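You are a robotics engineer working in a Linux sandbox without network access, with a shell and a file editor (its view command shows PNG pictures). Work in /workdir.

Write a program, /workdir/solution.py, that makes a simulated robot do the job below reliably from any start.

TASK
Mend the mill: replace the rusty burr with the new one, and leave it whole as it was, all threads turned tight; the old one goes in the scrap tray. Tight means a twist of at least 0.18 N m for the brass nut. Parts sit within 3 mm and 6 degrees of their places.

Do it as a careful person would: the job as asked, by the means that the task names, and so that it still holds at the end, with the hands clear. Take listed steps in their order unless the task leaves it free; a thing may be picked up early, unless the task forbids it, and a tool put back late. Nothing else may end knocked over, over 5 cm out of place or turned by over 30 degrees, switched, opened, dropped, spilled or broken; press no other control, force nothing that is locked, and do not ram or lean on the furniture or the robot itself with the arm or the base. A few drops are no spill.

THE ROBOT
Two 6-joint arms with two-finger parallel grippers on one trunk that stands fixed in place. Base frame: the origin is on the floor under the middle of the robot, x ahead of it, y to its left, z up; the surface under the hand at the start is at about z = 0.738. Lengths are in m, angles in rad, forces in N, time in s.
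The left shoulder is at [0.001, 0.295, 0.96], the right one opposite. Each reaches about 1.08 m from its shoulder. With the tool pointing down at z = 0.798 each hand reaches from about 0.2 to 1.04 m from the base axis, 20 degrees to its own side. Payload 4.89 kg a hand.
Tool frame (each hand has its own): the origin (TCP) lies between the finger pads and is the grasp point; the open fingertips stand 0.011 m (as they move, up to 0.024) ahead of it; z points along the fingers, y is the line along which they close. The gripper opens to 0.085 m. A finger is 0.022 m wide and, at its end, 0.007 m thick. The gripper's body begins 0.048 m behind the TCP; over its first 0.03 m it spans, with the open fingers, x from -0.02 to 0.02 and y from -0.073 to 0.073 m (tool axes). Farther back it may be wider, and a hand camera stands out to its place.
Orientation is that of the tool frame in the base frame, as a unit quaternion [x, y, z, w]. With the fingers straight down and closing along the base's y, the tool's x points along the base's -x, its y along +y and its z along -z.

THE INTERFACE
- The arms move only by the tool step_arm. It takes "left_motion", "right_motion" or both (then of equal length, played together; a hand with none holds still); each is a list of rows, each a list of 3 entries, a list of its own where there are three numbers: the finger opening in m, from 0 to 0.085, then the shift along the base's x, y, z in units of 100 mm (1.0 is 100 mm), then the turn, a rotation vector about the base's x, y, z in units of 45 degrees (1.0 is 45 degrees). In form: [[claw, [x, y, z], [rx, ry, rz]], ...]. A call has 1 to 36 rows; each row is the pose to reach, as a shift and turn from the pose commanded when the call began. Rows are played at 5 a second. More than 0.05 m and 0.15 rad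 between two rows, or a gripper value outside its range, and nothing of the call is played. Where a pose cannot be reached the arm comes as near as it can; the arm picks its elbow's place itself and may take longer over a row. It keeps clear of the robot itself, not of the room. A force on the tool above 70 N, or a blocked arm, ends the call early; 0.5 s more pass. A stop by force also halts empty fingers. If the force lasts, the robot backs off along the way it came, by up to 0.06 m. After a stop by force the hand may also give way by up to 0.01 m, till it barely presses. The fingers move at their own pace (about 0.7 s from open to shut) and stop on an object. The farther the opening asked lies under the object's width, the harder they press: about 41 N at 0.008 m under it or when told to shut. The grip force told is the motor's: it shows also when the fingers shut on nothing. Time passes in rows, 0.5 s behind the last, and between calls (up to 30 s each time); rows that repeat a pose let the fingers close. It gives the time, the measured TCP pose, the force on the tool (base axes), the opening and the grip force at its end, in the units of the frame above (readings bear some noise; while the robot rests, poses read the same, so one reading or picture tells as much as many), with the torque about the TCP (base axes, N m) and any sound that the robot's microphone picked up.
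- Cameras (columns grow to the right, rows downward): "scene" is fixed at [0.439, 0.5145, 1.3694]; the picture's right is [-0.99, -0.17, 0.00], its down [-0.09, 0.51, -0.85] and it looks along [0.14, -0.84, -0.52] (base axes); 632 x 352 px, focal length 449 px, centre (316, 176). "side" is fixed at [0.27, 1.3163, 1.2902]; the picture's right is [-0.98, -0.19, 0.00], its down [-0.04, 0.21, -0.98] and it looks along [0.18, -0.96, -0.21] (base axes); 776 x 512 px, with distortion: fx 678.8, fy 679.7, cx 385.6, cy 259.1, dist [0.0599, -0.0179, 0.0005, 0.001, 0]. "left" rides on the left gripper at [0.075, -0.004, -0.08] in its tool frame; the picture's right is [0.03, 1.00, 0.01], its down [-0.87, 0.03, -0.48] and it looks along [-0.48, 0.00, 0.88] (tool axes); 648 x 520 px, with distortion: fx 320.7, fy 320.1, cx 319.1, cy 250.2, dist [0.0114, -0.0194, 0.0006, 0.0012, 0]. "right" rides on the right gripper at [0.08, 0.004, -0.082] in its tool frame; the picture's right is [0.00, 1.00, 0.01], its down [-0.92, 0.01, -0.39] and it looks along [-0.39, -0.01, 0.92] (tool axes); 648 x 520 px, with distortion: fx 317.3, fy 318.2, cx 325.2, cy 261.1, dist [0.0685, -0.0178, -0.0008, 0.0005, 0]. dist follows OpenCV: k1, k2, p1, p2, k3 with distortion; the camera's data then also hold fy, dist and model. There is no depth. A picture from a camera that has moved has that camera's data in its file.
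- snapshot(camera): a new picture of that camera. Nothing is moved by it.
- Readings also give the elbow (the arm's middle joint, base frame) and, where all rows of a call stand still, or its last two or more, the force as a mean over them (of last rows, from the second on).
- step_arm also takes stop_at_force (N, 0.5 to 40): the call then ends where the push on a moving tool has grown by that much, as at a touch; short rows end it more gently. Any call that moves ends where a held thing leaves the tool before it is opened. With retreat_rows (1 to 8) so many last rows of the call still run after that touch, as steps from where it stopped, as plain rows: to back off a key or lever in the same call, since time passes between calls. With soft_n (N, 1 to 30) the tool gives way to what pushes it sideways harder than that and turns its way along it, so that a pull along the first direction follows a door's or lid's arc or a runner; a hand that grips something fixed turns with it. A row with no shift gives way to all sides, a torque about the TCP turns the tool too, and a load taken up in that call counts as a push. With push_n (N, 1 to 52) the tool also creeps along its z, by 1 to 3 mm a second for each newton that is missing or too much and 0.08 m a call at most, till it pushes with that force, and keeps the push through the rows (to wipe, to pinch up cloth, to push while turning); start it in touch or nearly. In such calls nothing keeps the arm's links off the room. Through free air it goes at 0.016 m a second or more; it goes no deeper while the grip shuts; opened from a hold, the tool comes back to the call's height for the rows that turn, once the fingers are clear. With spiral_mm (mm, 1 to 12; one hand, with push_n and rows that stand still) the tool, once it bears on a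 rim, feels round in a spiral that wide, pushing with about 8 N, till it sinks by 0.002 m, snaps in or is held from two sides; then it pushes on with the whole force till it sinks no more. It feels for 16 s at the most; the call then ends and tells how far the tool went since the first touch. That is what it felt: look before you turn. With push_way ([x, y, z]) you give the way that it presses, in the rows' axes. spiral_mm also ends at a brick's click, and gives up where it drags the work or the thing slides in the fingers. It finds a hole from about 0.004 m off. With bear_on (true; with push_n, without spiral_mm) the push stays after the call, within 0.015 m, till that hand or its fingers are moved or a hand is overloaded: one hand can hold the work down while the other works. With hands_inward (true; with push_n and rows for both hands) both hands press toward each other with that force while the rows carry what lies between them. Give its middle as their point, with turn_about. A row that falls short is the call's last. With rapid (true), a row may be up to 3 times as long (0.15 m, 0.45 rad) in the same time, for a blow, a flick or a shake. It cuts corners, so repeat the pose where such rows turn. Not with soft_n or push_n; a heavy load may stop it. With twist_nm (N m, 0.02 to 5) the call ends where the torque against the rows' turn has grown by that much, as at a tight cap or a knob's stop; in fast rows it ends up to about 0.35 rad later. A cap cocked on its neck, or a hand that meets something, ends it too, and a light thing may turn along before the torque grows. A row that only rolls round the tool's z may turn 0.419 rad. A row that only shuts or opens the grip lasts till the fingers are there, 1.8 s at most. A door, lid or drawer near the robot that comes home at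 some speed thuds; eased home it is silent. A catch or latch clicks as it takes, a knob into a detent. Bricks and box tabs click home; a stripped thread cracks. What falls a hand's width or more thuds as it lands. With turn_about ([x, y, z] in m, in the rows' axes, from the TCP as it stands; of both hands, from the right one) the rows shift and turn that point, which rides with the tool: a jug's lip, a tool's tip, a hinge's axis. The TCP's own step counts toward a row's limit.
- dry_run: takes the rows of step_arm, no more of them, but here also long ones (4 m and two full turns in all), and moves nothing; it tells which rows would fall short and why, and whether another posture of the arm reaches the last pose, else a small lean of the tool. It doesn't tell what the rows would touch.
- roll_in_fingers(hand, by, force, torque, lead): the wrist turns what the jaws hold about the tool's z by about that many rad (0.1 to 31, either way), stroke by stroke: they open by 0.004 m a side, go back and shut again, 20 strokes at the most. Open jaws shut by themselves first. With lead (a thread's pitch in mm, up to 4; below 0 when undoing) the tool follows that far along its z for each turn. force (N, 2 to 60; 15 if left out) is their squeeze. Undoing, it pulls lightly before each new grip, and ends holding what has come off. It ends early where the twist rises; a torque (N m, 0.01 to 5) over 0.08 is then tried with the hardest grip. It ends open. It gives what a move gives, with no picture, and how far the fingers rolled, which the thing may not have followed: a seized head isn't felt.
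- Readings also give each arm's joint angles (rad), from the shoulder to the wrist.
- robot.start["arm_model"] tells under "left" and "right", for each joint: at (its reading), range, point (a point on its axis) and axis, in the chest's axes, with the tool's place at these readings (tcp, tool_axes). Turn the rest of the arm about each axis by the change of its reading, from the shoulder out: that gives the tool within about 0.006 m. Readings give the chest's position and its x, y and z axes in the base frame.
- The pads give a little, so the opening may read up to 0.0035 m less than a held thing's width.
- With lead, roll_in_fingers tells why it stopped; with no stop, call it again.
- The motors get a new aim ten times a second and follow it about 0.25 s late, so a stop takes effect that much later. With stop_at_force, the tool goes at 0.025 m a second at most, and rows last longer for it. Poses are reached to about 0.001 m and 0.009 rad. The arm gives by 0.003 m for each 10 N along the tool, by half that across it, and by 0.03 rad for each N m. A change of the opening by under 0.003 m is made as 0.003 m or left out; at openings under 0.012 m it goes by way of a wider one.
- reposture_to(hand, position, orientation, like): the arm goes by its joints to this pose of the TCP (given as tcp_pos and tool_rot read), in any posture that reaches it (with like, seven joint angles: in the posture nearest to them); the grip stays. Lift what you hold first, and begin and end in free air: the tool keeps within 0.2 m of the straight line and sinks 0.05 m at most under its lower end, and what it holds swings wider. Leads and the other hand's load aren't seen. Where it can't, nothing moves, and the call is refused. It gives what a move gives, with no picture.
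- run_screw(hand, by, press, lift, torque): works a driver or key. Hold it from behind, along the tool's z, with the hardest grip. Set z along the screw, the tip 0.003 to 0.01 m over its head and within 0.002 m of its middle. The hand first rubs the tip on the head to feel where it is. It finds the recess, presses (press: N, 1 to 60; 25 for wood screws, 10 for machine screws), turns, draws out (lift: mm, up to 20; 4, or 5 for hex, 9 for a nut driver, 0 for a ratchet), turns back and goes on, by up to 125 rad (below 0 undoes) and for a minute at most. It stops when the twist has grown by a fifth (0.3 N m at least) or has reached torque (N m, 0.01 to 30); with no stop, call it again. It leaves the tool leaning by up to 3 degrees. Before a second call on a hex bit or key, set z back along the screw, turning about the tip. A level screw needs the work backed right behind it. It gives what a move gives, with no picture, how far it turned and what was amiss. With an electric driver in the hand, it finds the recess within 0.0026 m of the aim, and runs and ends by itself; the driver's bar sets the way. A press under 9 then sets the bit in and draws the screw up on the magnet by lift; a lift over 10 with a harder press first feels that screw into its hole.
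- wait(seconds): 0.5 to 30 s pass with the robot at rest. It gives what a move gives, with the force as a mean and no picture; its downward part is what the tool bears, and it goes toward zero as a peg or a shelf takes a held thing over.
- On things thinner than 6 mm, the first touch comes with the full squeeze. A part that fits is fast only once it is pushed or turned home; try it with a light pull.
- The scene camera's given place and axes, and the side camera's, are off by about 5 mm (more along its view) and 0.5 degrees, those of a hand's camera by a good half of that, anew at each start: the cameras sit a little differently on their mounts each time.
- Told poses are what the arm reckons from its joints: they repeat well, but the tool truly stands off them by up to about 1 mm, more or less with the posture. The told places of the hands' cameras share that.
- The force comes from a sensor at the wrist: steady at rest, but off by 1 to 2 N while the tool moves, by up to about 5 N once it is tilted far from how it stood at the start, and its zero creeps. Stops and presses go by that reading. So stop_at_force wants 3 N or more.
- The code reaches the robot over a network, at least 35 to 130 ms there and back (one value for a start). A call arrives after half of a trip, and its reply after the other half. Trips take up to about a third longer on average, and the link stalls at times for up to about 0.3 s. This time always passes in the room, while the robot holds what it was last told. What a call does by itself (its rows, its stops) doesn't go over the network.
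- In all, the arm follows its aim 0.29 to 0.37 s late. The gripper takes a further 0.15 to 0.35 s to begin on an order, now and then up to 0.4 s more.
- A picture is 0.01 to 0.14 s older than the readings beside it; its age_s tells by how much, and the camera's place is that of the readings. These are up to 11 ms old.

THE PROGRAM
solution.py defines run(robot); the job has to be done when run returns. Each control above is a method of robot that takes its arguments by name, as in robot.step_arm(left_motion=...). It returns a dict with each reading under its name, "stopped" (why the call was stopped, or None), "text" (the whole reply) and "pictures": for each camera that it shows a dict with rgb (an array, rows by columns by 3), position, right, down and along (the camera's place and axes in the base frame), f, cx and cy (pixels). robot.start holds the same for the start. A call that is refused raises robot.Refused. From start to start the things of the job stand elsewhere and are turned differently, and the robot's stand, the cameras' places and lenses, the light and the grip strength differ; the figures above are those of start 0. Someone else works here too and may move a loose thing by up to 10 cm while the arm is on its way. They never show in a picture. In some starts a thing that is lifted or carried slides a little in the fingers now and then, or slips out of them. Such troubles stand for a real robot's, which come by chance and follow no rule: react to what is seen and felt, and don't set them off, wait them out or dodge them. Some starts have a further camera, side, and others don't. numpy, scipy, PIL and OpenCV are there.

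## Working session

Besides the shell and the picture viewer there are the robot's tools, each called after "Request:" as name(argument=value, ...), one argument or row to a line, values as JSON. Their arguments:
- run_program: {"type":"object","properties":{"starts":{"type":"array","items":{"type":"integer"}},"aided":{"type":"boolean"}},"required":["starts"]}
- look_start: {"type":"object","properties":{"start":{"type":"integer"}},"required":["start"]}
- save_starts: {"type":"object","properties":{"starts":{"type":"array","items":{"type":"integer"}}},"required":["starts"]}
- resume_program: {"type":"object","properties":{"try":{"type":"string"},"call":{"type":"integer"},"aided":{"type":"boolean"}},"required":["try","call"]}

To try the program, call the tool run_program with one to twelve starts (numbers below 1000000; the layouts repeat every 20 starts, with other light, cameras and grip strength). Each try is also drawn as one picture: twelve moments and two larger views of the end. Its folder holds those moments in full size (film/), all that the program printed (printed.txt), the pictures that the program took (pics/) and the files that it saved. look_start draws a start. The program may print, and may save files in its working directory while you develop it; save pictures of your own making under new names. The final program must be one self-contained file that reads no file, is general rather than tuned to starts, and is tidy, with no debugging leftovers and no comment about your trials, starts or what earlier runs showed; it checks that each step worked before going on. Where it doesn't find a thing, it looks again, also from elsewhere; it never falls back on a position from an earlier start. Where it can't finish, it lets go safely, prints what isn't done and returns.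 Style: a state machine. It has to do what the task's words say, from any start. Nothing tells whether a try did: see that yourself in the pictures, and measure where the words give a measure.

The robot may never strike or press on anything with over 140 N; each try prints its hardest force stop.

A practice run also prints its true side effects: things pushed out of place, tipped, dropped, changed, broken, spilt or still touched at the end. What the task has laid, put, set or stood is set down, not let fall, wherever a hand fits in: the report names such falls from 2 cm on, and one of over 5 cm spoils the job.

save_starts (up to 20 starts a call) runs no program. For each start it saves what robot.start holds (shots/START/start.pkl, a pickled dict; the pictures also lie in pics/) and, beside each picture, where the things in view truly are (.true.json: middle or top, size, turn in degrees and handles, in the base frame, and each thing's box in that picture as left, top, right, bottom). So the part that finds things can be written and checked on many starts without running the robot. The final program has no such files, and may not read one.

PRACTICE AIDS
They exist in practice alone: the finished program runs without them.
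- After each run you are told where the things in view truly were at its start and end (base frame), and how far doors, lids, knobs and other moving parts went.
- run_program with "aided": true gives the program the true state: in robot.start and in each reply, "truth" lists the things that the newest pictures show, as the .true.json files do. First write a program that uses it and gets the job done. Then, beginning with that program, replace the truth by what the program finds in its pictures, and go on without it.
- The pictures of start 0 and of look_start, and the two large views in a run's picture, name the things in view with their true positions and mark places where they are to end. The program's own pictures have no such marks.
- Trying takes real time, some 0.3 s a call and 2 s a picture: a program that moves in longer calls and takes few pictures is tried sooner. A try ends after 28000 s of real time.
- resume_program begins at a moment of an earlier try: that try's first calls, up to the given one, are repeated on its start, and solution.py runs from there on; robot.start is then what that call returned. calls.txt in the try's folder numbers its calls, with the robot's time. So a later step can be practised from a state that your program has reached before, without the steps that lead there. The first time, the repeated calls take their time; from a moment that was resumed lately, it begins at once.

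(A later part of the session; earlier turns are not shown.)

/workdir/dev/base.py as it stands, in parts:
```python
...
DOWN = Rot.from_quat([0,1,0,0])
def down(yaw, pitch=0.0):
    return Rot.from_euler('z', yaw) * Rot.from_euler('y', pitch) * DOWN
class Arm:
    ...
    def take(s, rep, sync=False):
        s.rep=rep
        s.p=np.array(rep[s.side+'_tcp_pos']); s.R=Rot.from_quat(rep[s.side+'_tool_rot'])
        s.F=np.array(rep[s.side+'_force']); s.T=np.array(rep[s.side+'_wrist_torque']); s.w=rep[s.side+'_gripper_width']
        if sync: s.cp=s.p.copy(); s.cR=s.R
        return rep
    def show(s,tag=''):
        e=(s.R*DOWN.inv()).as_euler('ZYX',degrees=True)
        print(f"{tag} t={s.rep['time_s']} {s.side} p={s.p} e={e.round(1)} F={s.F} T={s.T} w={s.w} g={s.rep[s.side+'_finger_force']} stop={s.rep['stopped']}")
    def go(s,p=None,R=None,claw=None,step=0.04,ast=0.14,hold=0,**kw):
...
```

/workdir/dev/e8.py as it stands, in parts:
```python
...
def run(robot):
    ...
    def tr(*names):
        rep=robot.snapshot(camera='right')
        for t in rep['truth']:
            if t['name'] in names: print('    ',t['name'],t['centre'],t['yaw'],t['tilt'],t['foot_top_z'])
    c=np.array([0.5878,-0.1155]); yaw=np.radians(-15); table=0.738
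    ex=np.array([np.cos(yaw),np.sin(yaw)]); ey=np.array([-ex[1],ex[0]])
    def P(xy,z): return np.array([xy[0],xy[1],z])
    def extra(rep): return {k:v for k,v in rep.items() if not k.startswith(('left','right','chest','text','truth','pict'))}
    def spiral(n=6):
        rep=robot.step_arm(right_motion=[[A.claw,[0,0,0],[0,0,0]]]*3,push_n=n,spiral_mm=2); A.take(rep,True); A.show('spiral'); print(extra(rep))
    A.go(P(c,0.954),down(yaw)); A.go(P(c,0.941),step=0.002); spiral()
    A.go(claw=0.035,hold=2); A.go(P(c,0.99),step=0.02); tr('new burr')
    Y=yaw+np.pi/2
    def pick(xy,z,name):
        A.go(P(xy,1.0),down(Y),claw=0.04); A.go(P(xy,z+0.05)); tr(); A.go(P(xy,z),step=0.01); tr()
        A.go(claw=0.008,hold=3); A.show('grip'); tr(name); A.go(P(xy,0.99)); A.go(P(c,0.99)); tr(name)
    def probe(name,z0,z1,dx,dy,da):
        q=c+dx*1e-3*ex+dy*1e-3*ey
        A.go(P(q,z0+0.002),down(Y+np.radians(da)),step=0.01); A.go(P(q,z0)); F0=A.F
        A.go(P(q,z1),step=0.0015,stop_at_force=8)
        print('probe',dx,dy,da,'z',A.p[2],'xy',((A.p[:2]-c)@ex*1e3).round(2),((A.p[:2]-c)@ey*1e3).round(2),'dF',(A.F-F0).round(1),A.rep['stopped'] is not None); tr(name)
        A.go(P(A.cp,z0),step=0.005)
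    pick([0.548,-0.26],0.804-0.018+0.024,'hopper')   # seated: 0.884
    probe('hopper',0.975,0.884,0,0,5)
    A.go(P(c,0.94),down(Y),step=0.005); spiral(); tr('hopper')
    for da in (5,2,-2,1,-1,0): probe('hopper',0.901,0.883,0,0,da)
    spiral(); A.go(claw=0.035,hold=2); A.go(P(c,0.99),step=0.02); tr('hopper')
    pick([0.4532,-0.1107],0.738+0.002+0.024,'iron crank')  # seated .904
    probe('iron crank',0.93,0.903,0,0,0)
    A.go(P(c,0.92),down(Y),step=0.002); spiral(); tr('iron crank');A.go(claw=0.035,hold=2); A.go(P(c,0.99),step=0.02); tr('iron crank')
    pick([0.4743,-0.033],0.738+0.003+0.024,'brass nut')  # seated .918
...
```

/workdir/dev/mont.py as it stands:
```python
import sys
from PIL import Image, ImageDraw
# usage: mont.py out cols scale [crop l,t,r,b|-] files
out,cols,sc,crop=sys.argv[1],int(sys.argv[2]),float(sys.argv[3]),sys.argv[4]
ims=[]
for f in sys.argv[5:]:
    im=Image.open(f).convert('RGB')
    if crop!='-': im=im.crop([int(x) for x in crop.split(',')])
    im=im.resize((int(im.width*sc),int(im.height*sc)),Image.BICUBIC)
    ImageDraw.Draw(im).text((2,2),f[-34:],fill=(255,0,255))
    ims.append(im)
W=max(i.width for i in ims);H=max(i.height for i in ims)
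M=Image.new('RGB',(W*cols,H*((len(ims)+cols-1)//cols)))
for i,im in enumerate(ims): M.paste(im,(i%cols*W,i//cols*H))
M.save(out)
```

Request:
resume_program(
  try="007_start0",
  call=124,
  aided=true,
)

```text
start 0: the program ran to its end; ended at 593 s after 141 calls; force stops 0; side effects: the hand isn't clear of mill crank; picture: runs/010_start0/film.png
truly, at the start (base frame, m): new burr middle [0.679, -0.006, 0.756], turned 97.0 degrees; hopper middle [0.587, -0.115, 0.845], turned -105.0 degrees; iron crank middle [0.577, -0.157, 0.896], turned -105.0 degrees; brass nut middle [0.587, -0.115, 0.9], turned -105.0 degrees; rusty burr middle [0.587, -0.115, 0.83], turned -105.0 degrees; scrap tray top [0.544, -0.423, 0.742], turned -89.0 degrees; scrap tray middle [0.544, -0.423, 0.752], turned -89.0 degrees
truly, at the end (base frame, m): new burr middle [0.587, -0.116, 0.83], turned 75.0 degrees; hopper middle [0.588, -0.116, 0.845], turned -104.0 degrees; iron crank middle [0.576, -0.158, 0.895], turned -105.0 degrees; brass nut middle [0.38, -0.064, 0.746], turned -105.0 degrees; rusty burr middle [0.544, -0.423, 0.76], turned -105.0 degrees; scrap tray top [0.544, -0.423, 0.742], turned -89.0 degrees; leaflet middle [0.832, -0.236, 0.88], turned -108.0 degrees; scrap tray middle [0.544, -0.423, 0.752], turned -89.0 degrees
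-0.07 -0.04  0.01] w=0.0207 g=40.7 stop=None
     iron crank [0.442, -0.152, 0.756] -104.0 0 [0.738, 0.775]
     iron crank [0.577, -0.157, 0.982] -104.0 0 [0.963, 1.0]
probe 0 0 0 z 0.9153 xy 0.25 -0.55 dF [-1.1 -0.2  1.1] True
     iron crank [0.577, -0.157, 0.907] -104.0 0 [0.888, 0.925]
spiral t=516.6 right p=[ 0.5878 -0.1159  0.9046] e=[74.9  0.1  0.2] F=[-0.3  0.6  0.6] T=[-0.09 -0.06  0.01] w=0.0207 g=40.3 stop=stopped in row 3 (right hand): it sank and bears again, or is held from two sides; the commanded pose is now the measured one
{'stopped': 'stopped in row 3 (right hand): it sank and bears again, or is held from two sides; the commanded pose is now the measured one', 'time_s': 516.6, 'the right tool went since the first touch': [0.0, -0.0005, -0.011], 'stopped in row 3 (right hand)': 'it sank and bears again, or is held from two sides; the commanded pose is now the measured one'}
     iron crank [0.577, -0.157, 0.896] -104.0 0 [0.878, 0.915]
     iron crank [0.576, -0.158, 0.895] -105.0 3 [0.873, 0.916]
grip t=528.0 right p=[ 0.4742 -0.0332  0.7651] e=[74.9  0.2 -0. ] F=[-0.4  0.2 -0.3] T=[-0.04 -0.06  0.01] w=0.009 g=0.0 stop=None
     brass nut [0.38, -0.064, 0.746] -105.0 0 [0.738, 0.755]
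     brass nut [0.38, -0.064, 0.746] -105.0 0 [0.738, 0.755]
probe 0 0 0 z 0.9201 xy 0.14 0.24 dF [ 0.3 -0.2  0. ] False
     brass nut [0.38, -0.064, 0.746] -105.0 0 [0.738, 0.755]
probe 1 0 0 z 0.9229 xy 1.24 0.02 dF [-1.1 -1.1  7.1] False
     brass nut [0.38, -0.064, 0.746] -105.0 0 [0.738, 0.755]
probe -1 0 0 z 0.9198 xy -0.66 0.13 dF [-0.1  0.1  0.5] False
     brass nut [0.38, -0.064, 0.746] -105.0 0 [0.738, 0.755]
probe 0 1 0 z 0.9201 xy -0.31 1.16 dF [0.1 0.1 0.3] False
     brass nut [0.38, -0.064, 0.746] -105.0 0 [0.738, 0.755]
probe 0 -1 0 z 0.9202 xy 0.19 -1.09 dF [ 0.2 -0.1  0.5] False
     brass nut [0.38, -0.064, 0.746] -105.0 0 [0.738, 0.755]
probe 2 0 0 z 0.9236 xy 1.89 -0.11 dF [-0.1 -0.1  1.6] True
     brass nut [0.38, -0.064, 0.746] -105.0 0 [0.738, 0.755]
probe -2 0 0 z 0.9235 xy -1.36 0.05 dF [-1.  -0.5  6.4] False
     brass nut [0.38, -0.064, 0.746] -105.0 0 [0.738, 0.755]
probe 0 2 0 z 0.9206 xy 0.17 1.7 dF [-0.3  0.   0.5] False
     brass nut [0.38, -0.064, 0.746] -105.0 0 [0.738, 0.755]
probe 0 -2 0 z 0.9206 xy 0.37 -1.76 dF [ 0.1 -0.1  0.3] False
     brass nut [0.38, -0.064, 0.746] -105.0 0 [0.738, 0.755]
probe 3 0 0 z 0.9248 xy 3.67 -0.16 dF [-0.1  0.5  0.9] True
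     brass nut [0.38, -0.064, 0.746] -105.0 0 [0.738, 0.755]
```

```bash
cd /workdir && R=$(ls -d runs/* | tail -1); head -42 $R/printed.txt; tail -1 $R/calls.txt
```

```text
spiral t=396.4 right p=[ 0.5879 -0.1155  0.8633] e=[-15.1  -0.1   0. ] F=[3.9 1.4 0.6] T=[-0.06 -0.05  0.02] w=0.0187 g=39.8 stop=None
{'stopped': None, 'time_s': 396.4}
     new burr [0.587, -0.116, 0.83] 75.0 0 [0.812, 0.848]
grip t=410.2 right p=[ 0.5478 -0.2598  0.809 ] e=[75.3  0.5 -0.3] F=[-0.4  0.2  2. ] T=[0.07 0.31 0.02] w=0.0207 g=41.0 stop=None
     hopper [0.547, -0.26, 0.771] -105.0 0 [0.738, 0.804]
     hopper [0.587, -0.116, 0.95] -105.0 0 [0.917, 0.984]
probe 0 0 5 z 0.8942 xy 0.14 0.24 dF [0.6 0.5 1.6] True
     hopper [0.587, -0.116, 0.856] -100.0 0 [0.822, 0.889]
spiral t=445.6 right p=[ 0.5881 -0.1146  0.8832] e=[74.9  0.1 -0.2] F=[-0.1 -0.4 -2.4] T=[-0.09  0.    0.02] w=0.0207 g=41.2 stop=stopped in row 3 (right hand): it sank and bears again, or is held from two sides; the commanded pose is now the measured one
{'stopped': 'stopped in row 3 (right hand): it sank and bears again, or is held from two sides; the commanded pose is now the measured one', 'time_s': 445.6, 'the right tool went since the first touch': [0.0001, 0.0006, -0.0001], 'stopped in row 3 (right hand)': 'it sank and bears again, or is held from two sides; the commanded pose is now the measured one'}
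     hopper [0.588, -0.115, 0.845] -105.0 0 [0.812, 0.878]
probe 0 0 5 z 0.8935 xy -0.13 0.48 dF [0.3 0.  2. ] True
     hopper [0.587, -0.116, 0.855] -102.0 0 [0.822, 0.888]
probe 0 0 2 z 0.8835 xy 0.36 0.2 dF [-0.5  1.1  0.9] False
     hopper [0.588, -0.116, 0.845] -104.0 0 [0.811, 0.878]
probe 0 0 -2 z 0.8932 xy 0.21 0.37 dF [0.1 0.3 2.3] True
     hopper [0.588, -0.116, 0.855] -107.0 0 [0.821, 0.888]
probe 0 0 1 z 0.8833 xy 0.17 -0.26 dF [-0.3  2.7  2.2] False
     hopper [0.588, -0.116, 0.845] -105.0 0 [0.811, 0.879]
probe 0 0 -1 z 0.8931 xy -0.19 -0.05 dF [-0.4  0.5  2.7] True
     hopper [0.587, -0.116, 0.855] -107.0 0 [0.821, 0.888]
probe 0 0 0 z 0.8923 xy 0.14 0.24 dF [ 0.1 -2.6  1.5] True
     hopper [0.587, -0.116, 0.854] -106.0 0 [0.82, 0.887]
spiral t=487.1 right p=[ 0.5879 -0.1151  0.883 ] e=[76.9  0.5 -0.1] F=[-0.2  0.8 -3.2] T=[-0.13 -0.08  0.  ] w=0.0207 g=41.2 stop=stopped in row 3 (right hand): it sank and bears again, or is held from two sides; the commanded pose is now the measured one
{'stopped': 'stopped in row 3 (right hand): it sank and bears again, or is held from two sides; the commanded pose is now the measured one', 'time_s': 487.1, 'the right tool went since the first touch': [0.0002, 0.0004, -0.0093], 'stopped in row 3 (right hand)': 'it sank and bears again, or is held from two sides; the commanded pose is now the measured one'}
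     hopper [0.588, -0.116, 0.845] -104.0 0 [0.812, 0.878]
grip t=498.6 right p=[ 0.4533 -0.1107  0.7646] e=[74.9 -0.1  0.2] F=[-0.5  0.5 -0.2] T=[-0.07 -0.04  0.01] w=0.0207 g=40.7 stop=None
     iron crank [0.442, -0.152, 0.756] -104.0 0 [0.738, 0.775]
     iron crank [0.577, -0.157, 0.982] -104.0 0 [0.963, 1.0]
probe 0 0 0 z 0.9153 xy 0.25 -0.55 dF [-1.1 -0.2  1.1] True
     iron crank [0.577, -0.157, 0.907] -104.0 0 [0.888, 0.925]
spiral t=516.6 right p=[ 0.5878 -0.1159  0.9046] e=[74.9  0.1  0.2] F=[-0.3  0.6  0.6] T=[-0.09 -0.06  0.01] w=0.0207 g=40.3 stop=stopped in row 3 (right hand): it sank and bears again, or is held from two sides; the commanded pose is now the measured one
{'stopped': 'stopped in row 3 (right hand): it sank and bears again, or is held from two sides; the commanded pose is now the measured one', 'time_s': 516.6, 'the right tool went since the first touch': [0.0, -0.0005, -0.011], 'stopped in row 3 (right hand)': 'it sank and bears again, or is held from two sides; the commanded pose is now the measured one'}
     iron crank [0.577, -0.157, 0.896] -104.0 0 [0.878, 0.915]
     iron crank [0.576, -0.158, 0.895] -105.0 3 [0.873, 0.916]
grip t=528.0 right p=[ 0.4742 -0.0332  0.7651] e=[74.9  0.2 -0. ] F=[-0.4  0.2 -0.3] T=[-0.04 -0.06  0.01] w=0.009 g=0.0 stop=None
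     brass nut [0.38, -0.064, 0.746] -105.0 0 [0.738, 0.755]
     brass nut [0.38, -0.064, 0.746] -105.0 0 [0.738, 0.755]
probe 0 0 0 z 0.9201 xy 0.14 0.24 dF [ 0.3 -0.2  0. ] False
     brass nut [0.38, -0.064, 0.746] -105.0 0 [0.738, 0.755]
probe 1 0 0 z 0.9229 xy 1.24 0.02 dF [-1.1 -1.1  7.1] False
     brass nut [0.38, -0.064, 0.746] -105.0 0 [0.738, 0.755]
265 593.3 s step_arm
```

```bash
cd /workdir && P=runs/010_start0/pics; F=($(ls $P/*.png)); echo ${#F[@]}; python3 dev/mont.py v/a.png 4 0.75 - ${F[1]} ${F[2]} ${F[3]} ${F[4]} ${F[14]} ${F[15]} ${F[16]} ${F[17]} ${F[19]} ${F[20]} ${F[21]} ${F[22]}
```

```text
35
```

View /workdir/v/a.png

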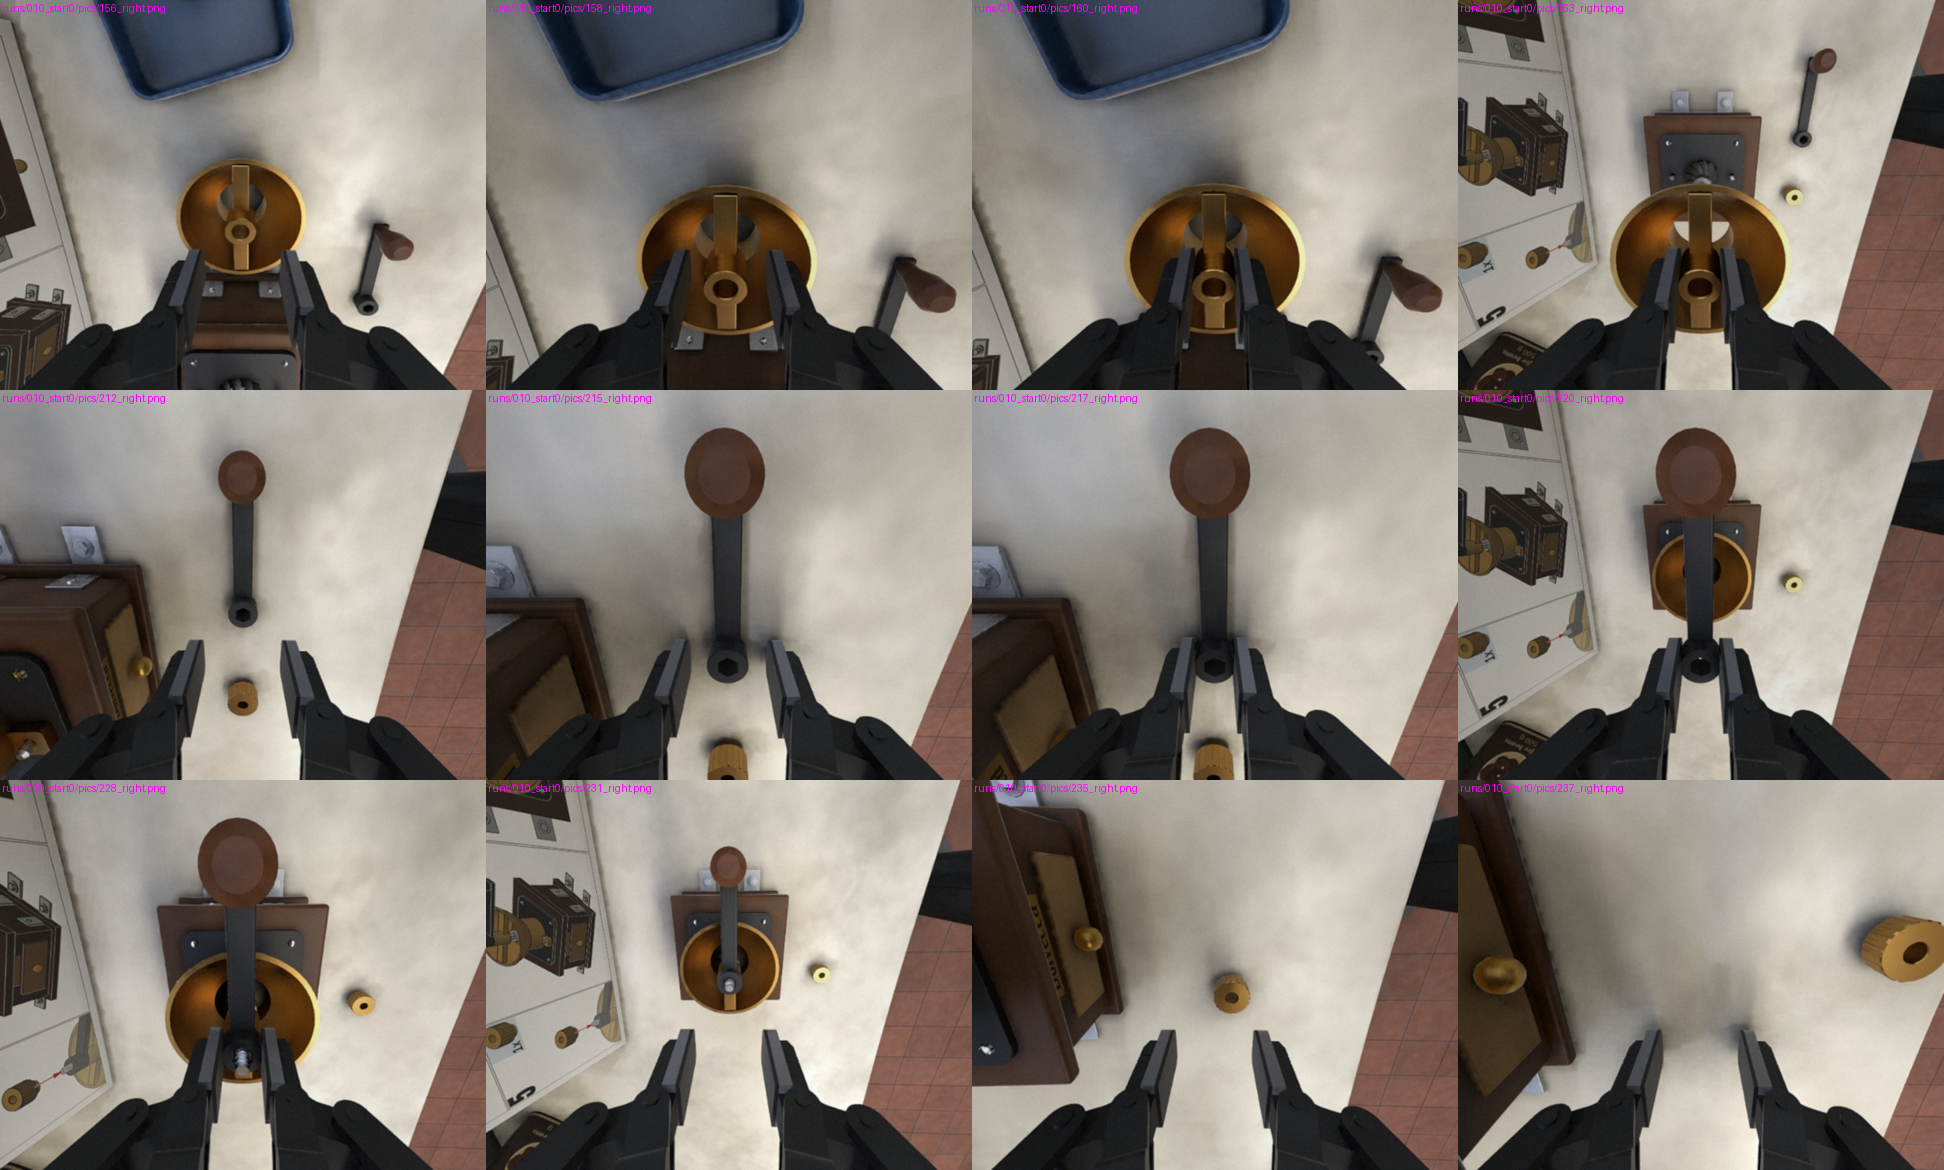

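```bash
cd /workdir && python3 - <<'E'
s=open('dev/e8.py').read()
a=s.index("    A.go(P(c,0.954),down(yaw)); A.go(P(c,0.941)"); b=s.index("    Y=yaw+np.pi/2"); c=s.index("    pick([0.548")
t=s[:a]+s[b:c]+'''
    A.go(P(c,0.99))
    pick([0.38,-0.064],0.738+0.003+0.024,'brass nut')  # seated .918
    for a in [(0,0),(1,0),(-1,0),(0,1),(0,-1),(2,0),(-2,0),(0,2),(0,-2),(3,0)]: probe('brass nut',0.932,0.92,*a,0)
    A.go(P(c,0.932),down(2.7)); F0=A.F
    A.go(P(c,0.929),step=0.002); spiral(4); tr('brass nut')
    for k in range(10):
        p=A.cp.copy(); p[2]-=0.00125*5.2/6.28
        A.go(p,down(0.1),twist_nm=0.12); 
        if not A.rep['stopped']: A.go(p,down(-2.5),twist_nm=0.12)
        A.show('stroke'); tr('brass nut')
        if A.rep['stopped']: break
        A.go(claw=0.034,hold=1); A.go(R=down(0.1),ast=0.4); A.go(R=down(2.7),ast=0.4); A.go(claw=0.022,hold=2)
'''
open('dev/e9.py','w').write(t)
E
cat dev/base.py dev/e9.py > solution.py
```

```text
(no output)
```

Request:
resume_program(
  try="010_start0",
  call=265,
  aided=true,
)

```text
start 0: the program ran to its end; ended at 801 s after 116 calls; force stops 0; side effects: mill nut is still touched; picture: runs/011_start0/film.png
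truly, at the start (base frame, m): new burr middle [0.679, -0.006, 0.756], turned 97.0 degrees; hopper middle [0.587, -0.115, 0.845], turned -105.0 degrees; iron crank middle [0.577, -0.157, 0.896], turned -105.0 degrees; brass nut middle [0.587, -0.115, 0.9], turned -105.0 degrees; rusty burr middle [0.587, -0.115, 0.83], turned -105.0 degrees; scrap tray top [0.544, -0.423, 0.742], turned -89.0 degrees; scrap tray middle [0.544, -0.423, 0.752], turned -89.0 degrees
truly, at the end (base frame, m): new burr middle [0.587, -0.116, 0.83], turned 75.0 degrees; hopper middle [0.588, -0.116, 0.845], turned -104.0 degrees; iron crank middle [0.577, -0.157, 0.896], turned -105.0 degrees; brass nut middle [0.587, -0.115, 0.9], turned -32.0 degrees; rusty burr middle [0.544, -0.423, 0.76], turned -105.0 degrees; scrap tray top [0.544, -0.423, 0.742], turned -89.0 degrees; leaflet middle [0.832, -0.236, 0.88], turned -108.0 degrees; scrap tray middle [0.544, -0.423, 0.752], turned -89.0 degrees
robe 3 0 0 z 0.9302 xy 2.64 -1.36 dF [0.1 0.  1. ] True
     brass nut [0.59, -0.117, 0.908] -113.0 1 [0.9, 0.917]
spiral t=677.3 right p=[ 0.5878 -0.1148  0.9282] e=[155.5   0.3   0.2] F=[-0.2 -1.2  0.1] T=[-0.08 -0.08  0.  ] w=0.0246 g=40.3 stop=stopped in row 3 (right hand): it sank and bears again, or is held from two sides; the commanded pose is now the measured one
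{'stopped': 'stopped in row 3 (right hand): it sank and bears again, or is held from two sides; the commanded pose is now the measured one', 'time_s': 677.3, 'the right tool went since the first touch': [0.0, 0.0005, -0.0001], 'stopped in row 3 (right hand)': 'it sank and bears again, or is held from two sides; the commanded pose is now the measured one'}
     brass nut [0.587, -0.115, 0.907] -34.0 0 [0.898, 0.915]
stroke t=686.5 right p=[ 0.5878 -0.1152  0.9275] e=[-143.3    0.1    0.3] F=[ 1.2 -2.  -1. ] T=[-0.31 -0.01  0.02] w=0.0246 g=40.7 stop=None
     brass nut [0.587, -0.116, 0.906] 27.0 0 [0.897, 0.914]
stroke t=703.7 right p=[ 0.5875 -0.1154  0.9265] e=[-143.3    0.1    0.1] F=[ 0.5 -2.4  0.2] T=[-0.05 -0.04  0.01] w=0.0246 g=18.5 stop=None
     brass nut [0.587, -0.115, 0.905] 90.0 0 [0.896, 0.913]
stroke t=720.8 right p=[ 0.5873 -0.1157  0.9255] e=[-143.4   -0.1    0.1] F=[-2.1 -3.3  1. ] T=[-0.1   0.2   0.02] w=0.0246 g=19.1 stop=None
     brass nut [0.587, -0.115, 0.904] 152.0 0 [0.895, 0.912]
stroke t=738.1 right p=[ 0.5877 -0.1151  0.9246] e=[-143.2   -0.1    0.1] F=[ 0.4 -3.1  0.3] T=[0.01 0.   0.01] w=0.0246 g=18.7 stop=None
     brass nut [0.587, -0.115, 0.903] -146.0 0 [0.894, 0.911]
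stroke t=755.4 right p=[ 0.5874 -0.1158  0.9237] e=[-143.5   -0.1    0.1] F=[-2.5 -3.   3.1] T=[-0.07  0.18  0.01] w=0.0246 g=18.7 stop=None
     brass nut [0.587, -0.115, 0.902] -84.0 0 [0.893, 0.91]
stroke t=772.9 right p=[ 0.588  -0.1157  0.9221] e=[-143.4    0.     0. ] F=[ 0.9 -3.5  0. ] T=[-0.04  0.06  0.01] w=0.0246 g=18.2 stop=None
     brass nut [0.587, -0.115, 0.901] -22.0 0 [0.892, 0.909]
stroke t=789.7 right p=[ 0.5878 -0.1154  0.9213] e=[-143.1   -0.     0.1] F=[-0.2 -2.6 -0.3] T=[-0.06 -0.02  0.01] w=0.0246 g=18.9 stop=None
     brass nut [0.587, -0.115, 0.9] 40.0 0 [0.891, 0.908]
stroke t=800.6 right p=[ 0.5878 -0.1147  0.9212] e=[73.9 -0.2 -0.1] F=[-0.4  0.6 -0.5] T=[-0.1  -0.14 -0.01] w=0.0246 g=17.8 stop=stopped in row 13 (right hand): the torque grew by the amount asked; the commanded pose is now the measured one
     brass nut [0.587, -0.115, 0.9] -32.0 0 [0.891, 0.908]
```

```bash
cd /workdir && R=$(ls -d runs/* | tail -1); head -30 $R/printed.txt; tail -1 $R/calls.txt
```

```text
grip t=602.5 right p=[ 0.3797 -0.0641  0.7653] e=[74.9  0.   0. ] F=[-0.1  0.3 -0.3] T=[-0.04 -0.02  0.01] w=0.0246 g=40.8 stop=None
     brass nut [0.379, -0.064, 0.746] -105.0 0 [0.738, 0.755]
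     brass nut [0.588, -0.115, 0.971] -105.0 0 [0.962, 0.979]
probe 0 0 0 z 0.9261 xy 0.13 -0.48 dF [ 0.1 -0.1  1.7] True
     brass nut [0.587, -0.115, 0.907] -105.0 0 [0.898, 0.915]
probe 1 0 0 z 0.926 xy 0.12 -0.07 dF [-3.1 -0.5  1.8] True
     brass nut [0.587, -0.115, 0.907] -107.0 0 [0.898, 0.915]
probe -1 0 0 z 0.9261 xy 0.04 0.22 dF [ 0.3 -0.4  1.4] True
     brass nut [0.587, -0.115, 0.907] -106.0 0 [0.898, 0.915]
probe 0 1 0 z 0.9264 xy 0.04 0.63 dF [ 1.8 -0.5 -4.4] True
     brass nut [0.587, -0.115, 0.907] -104.0 0 [0.898, 0.915]
probe 0 -1 0 z 0.9269 xy 0.1 -0.39 dF [-0.1  0.1  0.8] True
     brass nut [0.587, -0.115, 0.907] -107.0 0 [0.898, 0.915]
probe 2 0 0 z 0.927 xy 0.01 0.73 dF [-3.2  1.9  1.9] True
     brass nut [0.587, -0.116, 0.907] -113.0 0 [0.898, 0.915]
probe -2 0 0 z 0.9275 xy 0.02 0.32 dF [-0.1  0.4  1.3] True
     brass nut [0.587, -0.115, 0.907] -113.0 0 [0.898, 0.915]
probe 0 2 0 z 0.9279 xy -0.23 0.46 dF [-0.3  0.6  0.9] True
     brass nut [0.587, -0.116, 0.907] -113.0 0 [0.898, 0.915]
probe 0 -2 0 z 0.9282 xy 0.27 -0.24 dF [-0.2  3.1  1.1] True
     brass nut [0.587, -0.116, 0.907] -114.0 0 [0.898, 0.915]
probe 3 0 0 z 0.9302 xy 2.64 -1.36 dF [0.1 0.  1. ] True
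     brass nut [0.59, -0.117, 0.908] -113.0 1 [0.9, 0.917]
spiral t=677.3 right p=[ 0.5878 -0.1148  0.9282] e=[155.5   0.3   0.2] F=[-0.2 -1.2  0.1] T=[-0.08 -0.08  0.  ] w=0.0246 g=40.3 stop=stopped in row 3 (right hand): it sank and bears again, or is held from two sides; the commanded pose is now the measured one
{'stopped': 'stopped in row 3 (right hand): it sank and bears again, or is held from two sides; the commanded pose is now the measured one', 'time_s': 677.3, 'the right tool went since the first touch': [0.0, 0.0005, -0.0001], 'stopped in row 3 (right hand)': 'it sank and bears again, or is held from two sides; the commanded pose is now the measured one'}
     brass nut [0.587, -0.115, 0.907] -34.0 0 [0.898, 0.915]
stroke t=686.5 right p=[ 0.5878 -0.1152  0.9275] e=[-143.3    0.1    0.3] F=[ 1.2 -2.  -1. ] T=[-0.31 -0.01  0.02] w=0.0246 g=40.7 stop=None
     brass nut [0.587, -0.116, 0.906] 27.0 0 [0.897, 0.914]
stroke t=703.7 right p=[ 0.5875 -0.1154  0.9265] e=[-143.3    0.1    0.1] F=[ 0.5 -2.4  0.2] T=[-0.05 -0.04  0.01] w=0.0246 g=18.5 stop=None
     brass nut [0.587, -0.115, 0.905] 90.0 0 [0.896, 0.913]
381 800.7 s snapshot
```

```bash
cd /workdir && cat > dev/e10.py <<'E'
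def run(robot):
    A=Arm(robot,'right'); A.claw=0.022
    def tr():
        rep=robot.snapshot(camera='right')
        for t in rep['truth']:
            if t['name']=='brass nut': return t['yaw']
    for claw,n,st in ((0.022,10,0.03),(0.01,24,0.03)):
        A.go(claw=claw,hold=2)
        for i in range(n):
            A.go(R=Rot.from_rotvec([0,0,-st])*A.cR,hold=0)
            x=[k+str(v) for k,v in A.rep.items() if not k.startswith(('left','right','chest','text','truth','pict','time','stopped'))]
            print(round((A.R*DOWN.inv()).as_euler('ZYX',degrees=True)[0],1),A.T[2],A.F[2],A.rep['right_finger_force'],tr() if i%3==0 else '',x)
    for i in range(4): A.take(robot.wait(seconds=0.5)); print(A.T[2])
E
cat dev/base.py dev/e10.py > solution.py
```

```text
(no output)
```

Request:
resume_program(
  try="011_start0",
  call=380,
  aided=true,
)

```text
start 0: the program ran to its end; ended at 843 s after 52 calls; force stops 0; side effects: mill nut is still touched; picture: runs/012_start0/film.png
truly, at the start (base frame, m): new burr middle [0.679, -0.006, 0.756], turned 97.0 degrees; hopper middle [0.587, -0.115, 0.845], turned -105.0 degrees; iron crank middle [0.577, -0.157, 0.896], turned -105.0 degrees; brass nut middle [0.587, -0.115, 0.9], turned -105.0 degrees; rusty burr middle [0.587, -0.115, 0.83], turned -105.0 degrees; scrap tray top [0.544, -0.423, 0.742], turned -89.0 degrees; scrap tray middle [0.544, -0.423, 0.752], turned -89.0 degrees
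truly, at the end (base frame, m): new burr middle [0.587, -0.116, 0.83], turned 75.0 degrees; hopper middle [0.588, -0.116, 0.845], turned -104.0 degrees; iron crank middle [0.575, -0.157, 0.896], turned -106.0 degrees; brass nut middle [0.587, -0.115, 0.9], turned -58.0 degrees; rusty burr middle [0.544, -0.423, 0.76], turned -105.0 degrees; scrap tray top [0.544, -0.423, 0.742], turned -89.0 degrees; leaflet middle [0.832, -0.236, 0.88], turned -108.0 degrees; scrap tray middle [0.544, -0.423, 0.752], turned -89.0 degrees
73.5 0.04 -0.3 18.4 -33.0 []
71.6 0.06 -0.2 18.3  []
70.2 0.12 0.7 17.4  []
68.2 0.14 -0.3 18.0 -38.0 []
66.9 0.2 -0.6 18.1  []
65.1 0.18 -0.3 18.2  []
63.3 0.22 -0.5 18.3 -41.0 []
61.7 0.26 -0.1 17.9  []
60.1 0.26 -0.3 18.0  []
58.4 0.29 -0.3 18.2 -42.0 []
56.6 0.33 1.1 39.3 -44.0 []
54.9 0.39 1.4 39.4  []
53.3 0.38 0.8 39.7  []
51.8 0.47 1.4 39.4 -48.0 []
50.1 0.35 -0.2 39.8  []
48.4 0.44 -0.2 39.5  []
46.9 0.35 -0.6 39.7 -52.0 []
45.0 0.56 -0.7 39.7  []
43.4 0.6 -0.7 40.2  []
41.6 0.47 -0.4 39.8 -54.0 []
39.9 0.55 -0.5 40.2  []
38.1 0.49 -0.5 40.2  []
36.4 0.47 -0.2 40.6 -55.0 []
34.7 0.44 -0.1 40.2  []
32.3 0.1 -0.1 40.5  []
31.0 0.44 -0.3 41.0 -56.0 []
29.3 0.26 -0.4 39.8  []
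27.5 0.31 -0.4 40.4  []
25.9 0.33 0.0 40.1 -57.0 []
24.2 0.32 -0.3 40.1  []
22.3 0.39 -0.6 39.4  []
20.8 0.4 -0.4 39.3 -58.0 []
19.1 0.46 -0.1 39.2  []
17.4 0.51 -0.3 39.4  []
0.17
0.0
0.01
0.23
```

```bash
cd /workdir
cat > dev/hand0.py <<'E'
import pickle
import numpy as np
from scipy.spatial.transform import Rotation as Rot
np.set_printoptions(suppress=True,linewidth=200)
DOWN = Rot.from_quat([0, 1, 0, 0])
TIP=0.024
def attitude(yaw, pitch=0.0):
    return Rot.from_euler("ZY", [yaw, pitch]) * DOWN
def wrap(a, period=2*np.pi):
    return (a + period / 2) % period - period / 2
def at(xy,z): return np.array([xy[0],xy[1],z],float)
def heading(a): return np.array([np.cos(a),np.sin(a)])
class Hand:
    def __init__(self, robot, side):
        self.robot, self.side = robot, side
        self.read(robot.start)
        self.aim, self.aim_rot = self.pos.copy(), self.rot
        self.goal=self.pos.copy()
        self.yaw = (self.rot * DOWN.inv()).as_euler("ZYX")[0]; self.pitch=0.0
        self.claw = min(self.width, 0.085)
    def read(self, reply):
        side = self.side
        self.reply = reply
        self.pos = np.array(reply[side + "_tcp_pos"]); self.rot = Rot.from_quat(reply[side + "_tool_rot"])
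        self.force = np.array(reply[side + "_force"]); self.twist = reply[side + "_wrist_torque"][2]
        self.width = reply[side + "_gripper_width"]
        x={k:v for k,v in reply.items() if not k.startswith(('left','right','chest','text','truth','pict','time','stopped','the right tool','the left tool','arm_model'))}
        if x: print('   EXTRA',reply['time_s'],x)
        s=reply['stopped']
        if s and not any(w in s for w in ('as much as was asked','sank and bears','torque grew')): print('   STOP',reply['time_s'],s)
    def play(self, poses, **options):
        rows = [[self.claw, ((p - self.aim) * 10).tolist(), ((r * self.aim_rot.inv()).as_rotvec() / (np.pi / 4)).tolist()] for p, r in poses]
        self.read(self.robot.step_arm(**{self.side + "_motion": rows}, **options))
        self.aim, self.aim_rot = poses[-1]
        if self.reply["stopped"] or "push_n" in options:
            self.aim, self.aim_rot = self.pos.copy(), self.rot
            self.goal=self.pos.copy()
            self.yaw += wrap((self.rot * DOWN.inv()).as_euler("ZYX")[0] - self.yaw)
        return self.reply["stopped"]
    def move(self, pos=None, yaw=None, pitch=None, claw=None, step=0.04, turn=0.14, hold=0, free=False, **options):
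        pos = self.goal if pos is None else np.array(pos, float)
        yaw = self.yaw if yaw is None else yaw
        pitch = self.pitch if pitch is None else pitch
        if claw is not None: self.claw = claw
        a=np.r_[self.aim,self.yaw,self.pitch]; b=np.r_[pos,yaw,pitch]
        n = max(1, int(np.ceil(max(np.linalg.norm((b-a)[:3]) / step, np.linalg.norm((b-a)[3:]) / turn))))
        path=[a+(b-a)*min(1,(i+1)/n) for i in range(n+hold)]
        size=int(min(36, 3.0/max(abs(b[3]-a[3])/n,1e-3)))
        for i in range(0,len(path),size):
            part=path[i:i+size]
            stop=self.play([(q[:3],attitude(*q[3:])) for q in part],**options)
            if stop: return stop
            self.goal,self.yaw,self.pitch=part[-1][:3],part[-1][3],part[-1][4]
        if free:
            self.aim=(self.aim+self.pos)/2
            self.aim_rot=Rot.from_rotvec((self.rot*self.aim_rot.inv()).as_rotvec()/2)*self.aim_rot
E
cat > dev/collect.py <<'E'
def run(robot):
    R=Hand(robot,'right');L=Hand(robot,'left'); T={}; log=[]
    def upd(rep):
        for t in rep['truth']:
            if 'centre' in t: T[t['name']]=t
    upd(robot.start)
    def snap(H,tag,name=None):
        rep=robot.snapshot(camera=H.side); upd(rep)
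        p=rep['pictures'][H.side]
        log.append(dict(tag=tag,name=name,side=H.side,pos=H.pos,rot=H.rot.as_quat(),w=H.width,truth=dict(T),seen=[t['name'] for t in rep['truth']],campos=p['position']))
        pickle.dump(log,open('log.pkl','wb'))
        if name:
            t=T[name]; print(H.reply['time_s'],tag,name,(H.rot.inv().apply(at(axis(name),t['centre'][2])-H.pos)*1e3).round(1),round(np.degrees(wrap(np.radians(t['yaw'])-H.yaw))),t['tilt'],'w',H.width,'F',H.force,'' if name in log[-1]['seen'] else 'UNSEEN')
    def axis(name):
        t=T[name]; p=np.array(t['centre'][:2])
        return p-heading(np.radians(t['yaw']))*0.0432*s if name=='iron crank' else p
    L.move([0.33,0.62,1.15],0)
    R.move([0.52,-0.18,1.15],0,hold=1,free=True);snap(R,'survey')
    R.move([0.52,0.10,1.15],0,hold=1,free=True);snap(R,'survey')
    h=T['hopper']; c=np.array(T['brass nut']['centre'][:2]); s=T['iron crank']['size'][0]/0.1072; Y=np.radians(h['yaw']+90); z0=h['foot_top_z'][0]; table=z0-0.074*s
    ex,ey=heading(Y),heading(Y+np.pi/2); top=z0+0.096*s; high=top+0.09
    for yaw,hh,off in ((0,0.12,(0,0)),(-1.57,0.05,(0,0)),(-1.57,0.14,(0,0.07)),(0,0.14,(-0.06,0.12)),(0,0.05,(0,0)),(0,0.14,(-0.04,-0.2)),(1.57,0.05,(0,0)),(2.6,0.13,(-0.03,0))):
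        R.move(at(c+off[0]*ex+off[1]*ey,top+hh),Y+yaw,hold=2,free=True); snap(R,'mill')
    R.move(at(c,top+TIP+0.012),Y+2.6,claw=0.0,hold=2)
    R.move(at(c,top+TIP-0.005),step=0.001,stop_at_force=5); print('touch',R.pos[2]-T['brass nut']['foot_top_z'][1],R.force); snap(R,'touch')
    z=R.pos[2]-0.0135*s
    R.move(at(c,z+0.02),claw=0.036,hold=2); R.move(at(c,z),Y+2.7,step=0.006); snap(R,'around','brass nut')
    for k in range(12):
        R.move(claw=0.012,hold=2); p0=R.pos; f0=R.force
        R.move(at(c,z+0.0005),Y+0.2); p1=R.pos; z+=0.001; R.move(at(c,z),Y-2.3); p2=R.pos
        R.move(at(c,z+0.003),step=0.001,hold=1); print('stroke',k,[((p[:2]-c)*1e3).round(1) for p in (p0,p1,p2)],f0,R.force,round((R.pos[2]-z)*1e3,1))
        if R.force[2]>-3:
            if not R.move(at(c,z+0.012),step=0.001,stop_at_force=6): break
        R.move(at(c,z),claw=0.035,hold=1); R.move(yaw=Y+2.7,turn=0.4)
    def put(H,name,xy,yaw,reach,floor):
        H.move(at(H.goal,high),step=0.01); snap(H,'lifted',name)
        H.move(at(xy,high),yaw,free=True); H.move(at(xy,floor+reach+0.012),hold=1,free=True); snap(H,'carried',name)
        H.move(at(xy,floor+reach-0.006),step=0.0015,stop_at_force=6); print('   put dz',round((H.pos[2]-floor-reach)*1e3,1))
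        H.move(claw=0.04,hold=2); H.move(at(xy,floor+reach+0.06),step=0.02,hold=1); snap(H,'left',name); H.move(at(xy,high))
    def grab(H,name,yaw,z):
        for k in range(3):
            xy=axis(name)
            H.move(at(xy,high),yaw,claw=0.04,free=True); 
            if z<table+0.08: snap(H,'high',name)
            H.move(at(xy,z+0.05),hold=2,free=True); snap(H,'hover',name)
            if np.linalg.norm(axis(name)-xy)<0.003:
                H.move(at(xy,z),step=0.01,hold=1); snap(H,'around',name)
                if np.linalg.norm(axis(name)-xy)<0.003 and name in log[-1]['seen']: break
            print('   MOVED',name,xy,axis(name)); H.move(at(xy,high),hold=1); snap(H,'high',name)
        H.move(claw=0.006,hold=3); snap(H,'gripped',name)
    b=axis('new burr'); spots=[c+a*ex+d*ey for a,d in ((-0.16,0),(-0.15,0.13),(-0.03,0.2),(0.05,0.16))]
    spots=[p for p in spots if np.linalg.norm(p-b)>0.11]+[c-0.16*ex-0.33*ey]
    reach={'brass nut':TIP+0.0035*s,'iron crank':TIP+0.0025,'hopper':TIP+0.048*s,'new burr':TIP+0.0265*s,'rusty burr':TIP+0.0265*s}
    seat={'brass nut':z0+0.079*s,'iron crank':z0+0.066*s,'hopper':z0,'new burr':z0,'rusty burr':z0}
    put(R,'brass nut',spots[0],Y,reach['brass nut'],table)
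    for name,xy,fl in (('iron crank',c-0.16*ex-0.14*ey,table),('hopper',spots[1],table),('rusty burr',None,table+0.004)):
        grab(R,name,Y+np.pi/2,seat[name]+reach[name])
        st=R.move(at(c,z0+0.095*s+reach[name]),step=0.004,stop_at_force=25)
        put(R,name,axis('scrap tray') if xy is None else xy,Y+np.pi/2,reach[name],fl)
        R.move(at(c,top+0.04),Y+np.pi/2,hold=2); snap(R,'after '+name)
    for name in ('new burr','hopper','iron crank','brass nut'):
        H=R
        if np.linalg.norm(axis(name)-[0.06,-0.42])>0.85: H=L; R.move([0.4,-0.4,1.1],0)
        d=axis(name)-c; yaw=np.radians(T[name]['yaw'])+np.pi
        if name in('new burr','brass nut'): yaw=np.clip(np.arctan2(-d[1],-d[0]),-1.9,1.9)
        grab(H,name,yaw,table+reach[name])
        rel=wrap(np.radians(T[name]['yaw'])-yaw); yaw=Y-np.pi/2-rel
        yaw=wrap(yaw,np.pi/3) if name=='new burr' else Y+2.7 if name=='brass nut' else wrap(yaw)
        H.move(at(H.goal,high),step=0.02); snap(H,'lifted',name); H.move(at(c,high),yaw,free=True)
        zz=z0+0.091*s+reach[name]
        H.move(at(c,zz),step=0.01,hold=1); snap(H,'carried',name)
        for k in range(6):
            st=H.move(at(c,seat[name]+reach[name]-0.001),step=0.002,stop_at_force=8)
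            gap=H.pos[2]-seat[name]-reach[name]; print('   ins',round(gap*1e3,1),((H.pos[:2]-c)*1e3).round(1))
            if gap<(0.008 if name=='brass nut' else 0.003): break
            H.play([(H.aim,H.aim_rot)]*3,push_n=6,spiral_mm=2); gap=H.pos[2]-seat[name]-reach[name]; print('   spiral',round(gap*1e3,1),((H.pos[:2]-c)*1e3).round(1))
            if gap<(0.008 if name=='brass nut' else 0.003): break
        snap(H,'seated',name)
        if name=='brass nut': break
        H.move(claw=0.04,hold=2); H.move(at(c,top+0.04),step=0.02,hold=2); snap(H,'fitted',name); H.move(at(c,high))
        if H is L: L.move([0.33,0.62,1.15],0)
    z=R.pos[2]
    for k in range(10):
        z-=0.001
        if R.move(at(c,z),Y-2.3,twist_nm=0.12): break
        R.move(claw=0.035,hold=1); R.move(yaw=Y+2.7,turn=0.4); R.move(claw=0.012,hold=2)
    tw=[]
    for i in range(14):
        R.move(yaw=R.yaw-0.035); tw.append(R.twist)
        if R.twist>0.35: break
    print('strokes',k,tw)
    R.move(claw=0.04,hold=2); R.move(at(c,top+0.05),Y,hold=2); snap(R,'fitted','brass nut'); R.move(at(c,high))
E
cat dev/hand0.py dev/collect.py > solution.py
```

```text
(no output)
```

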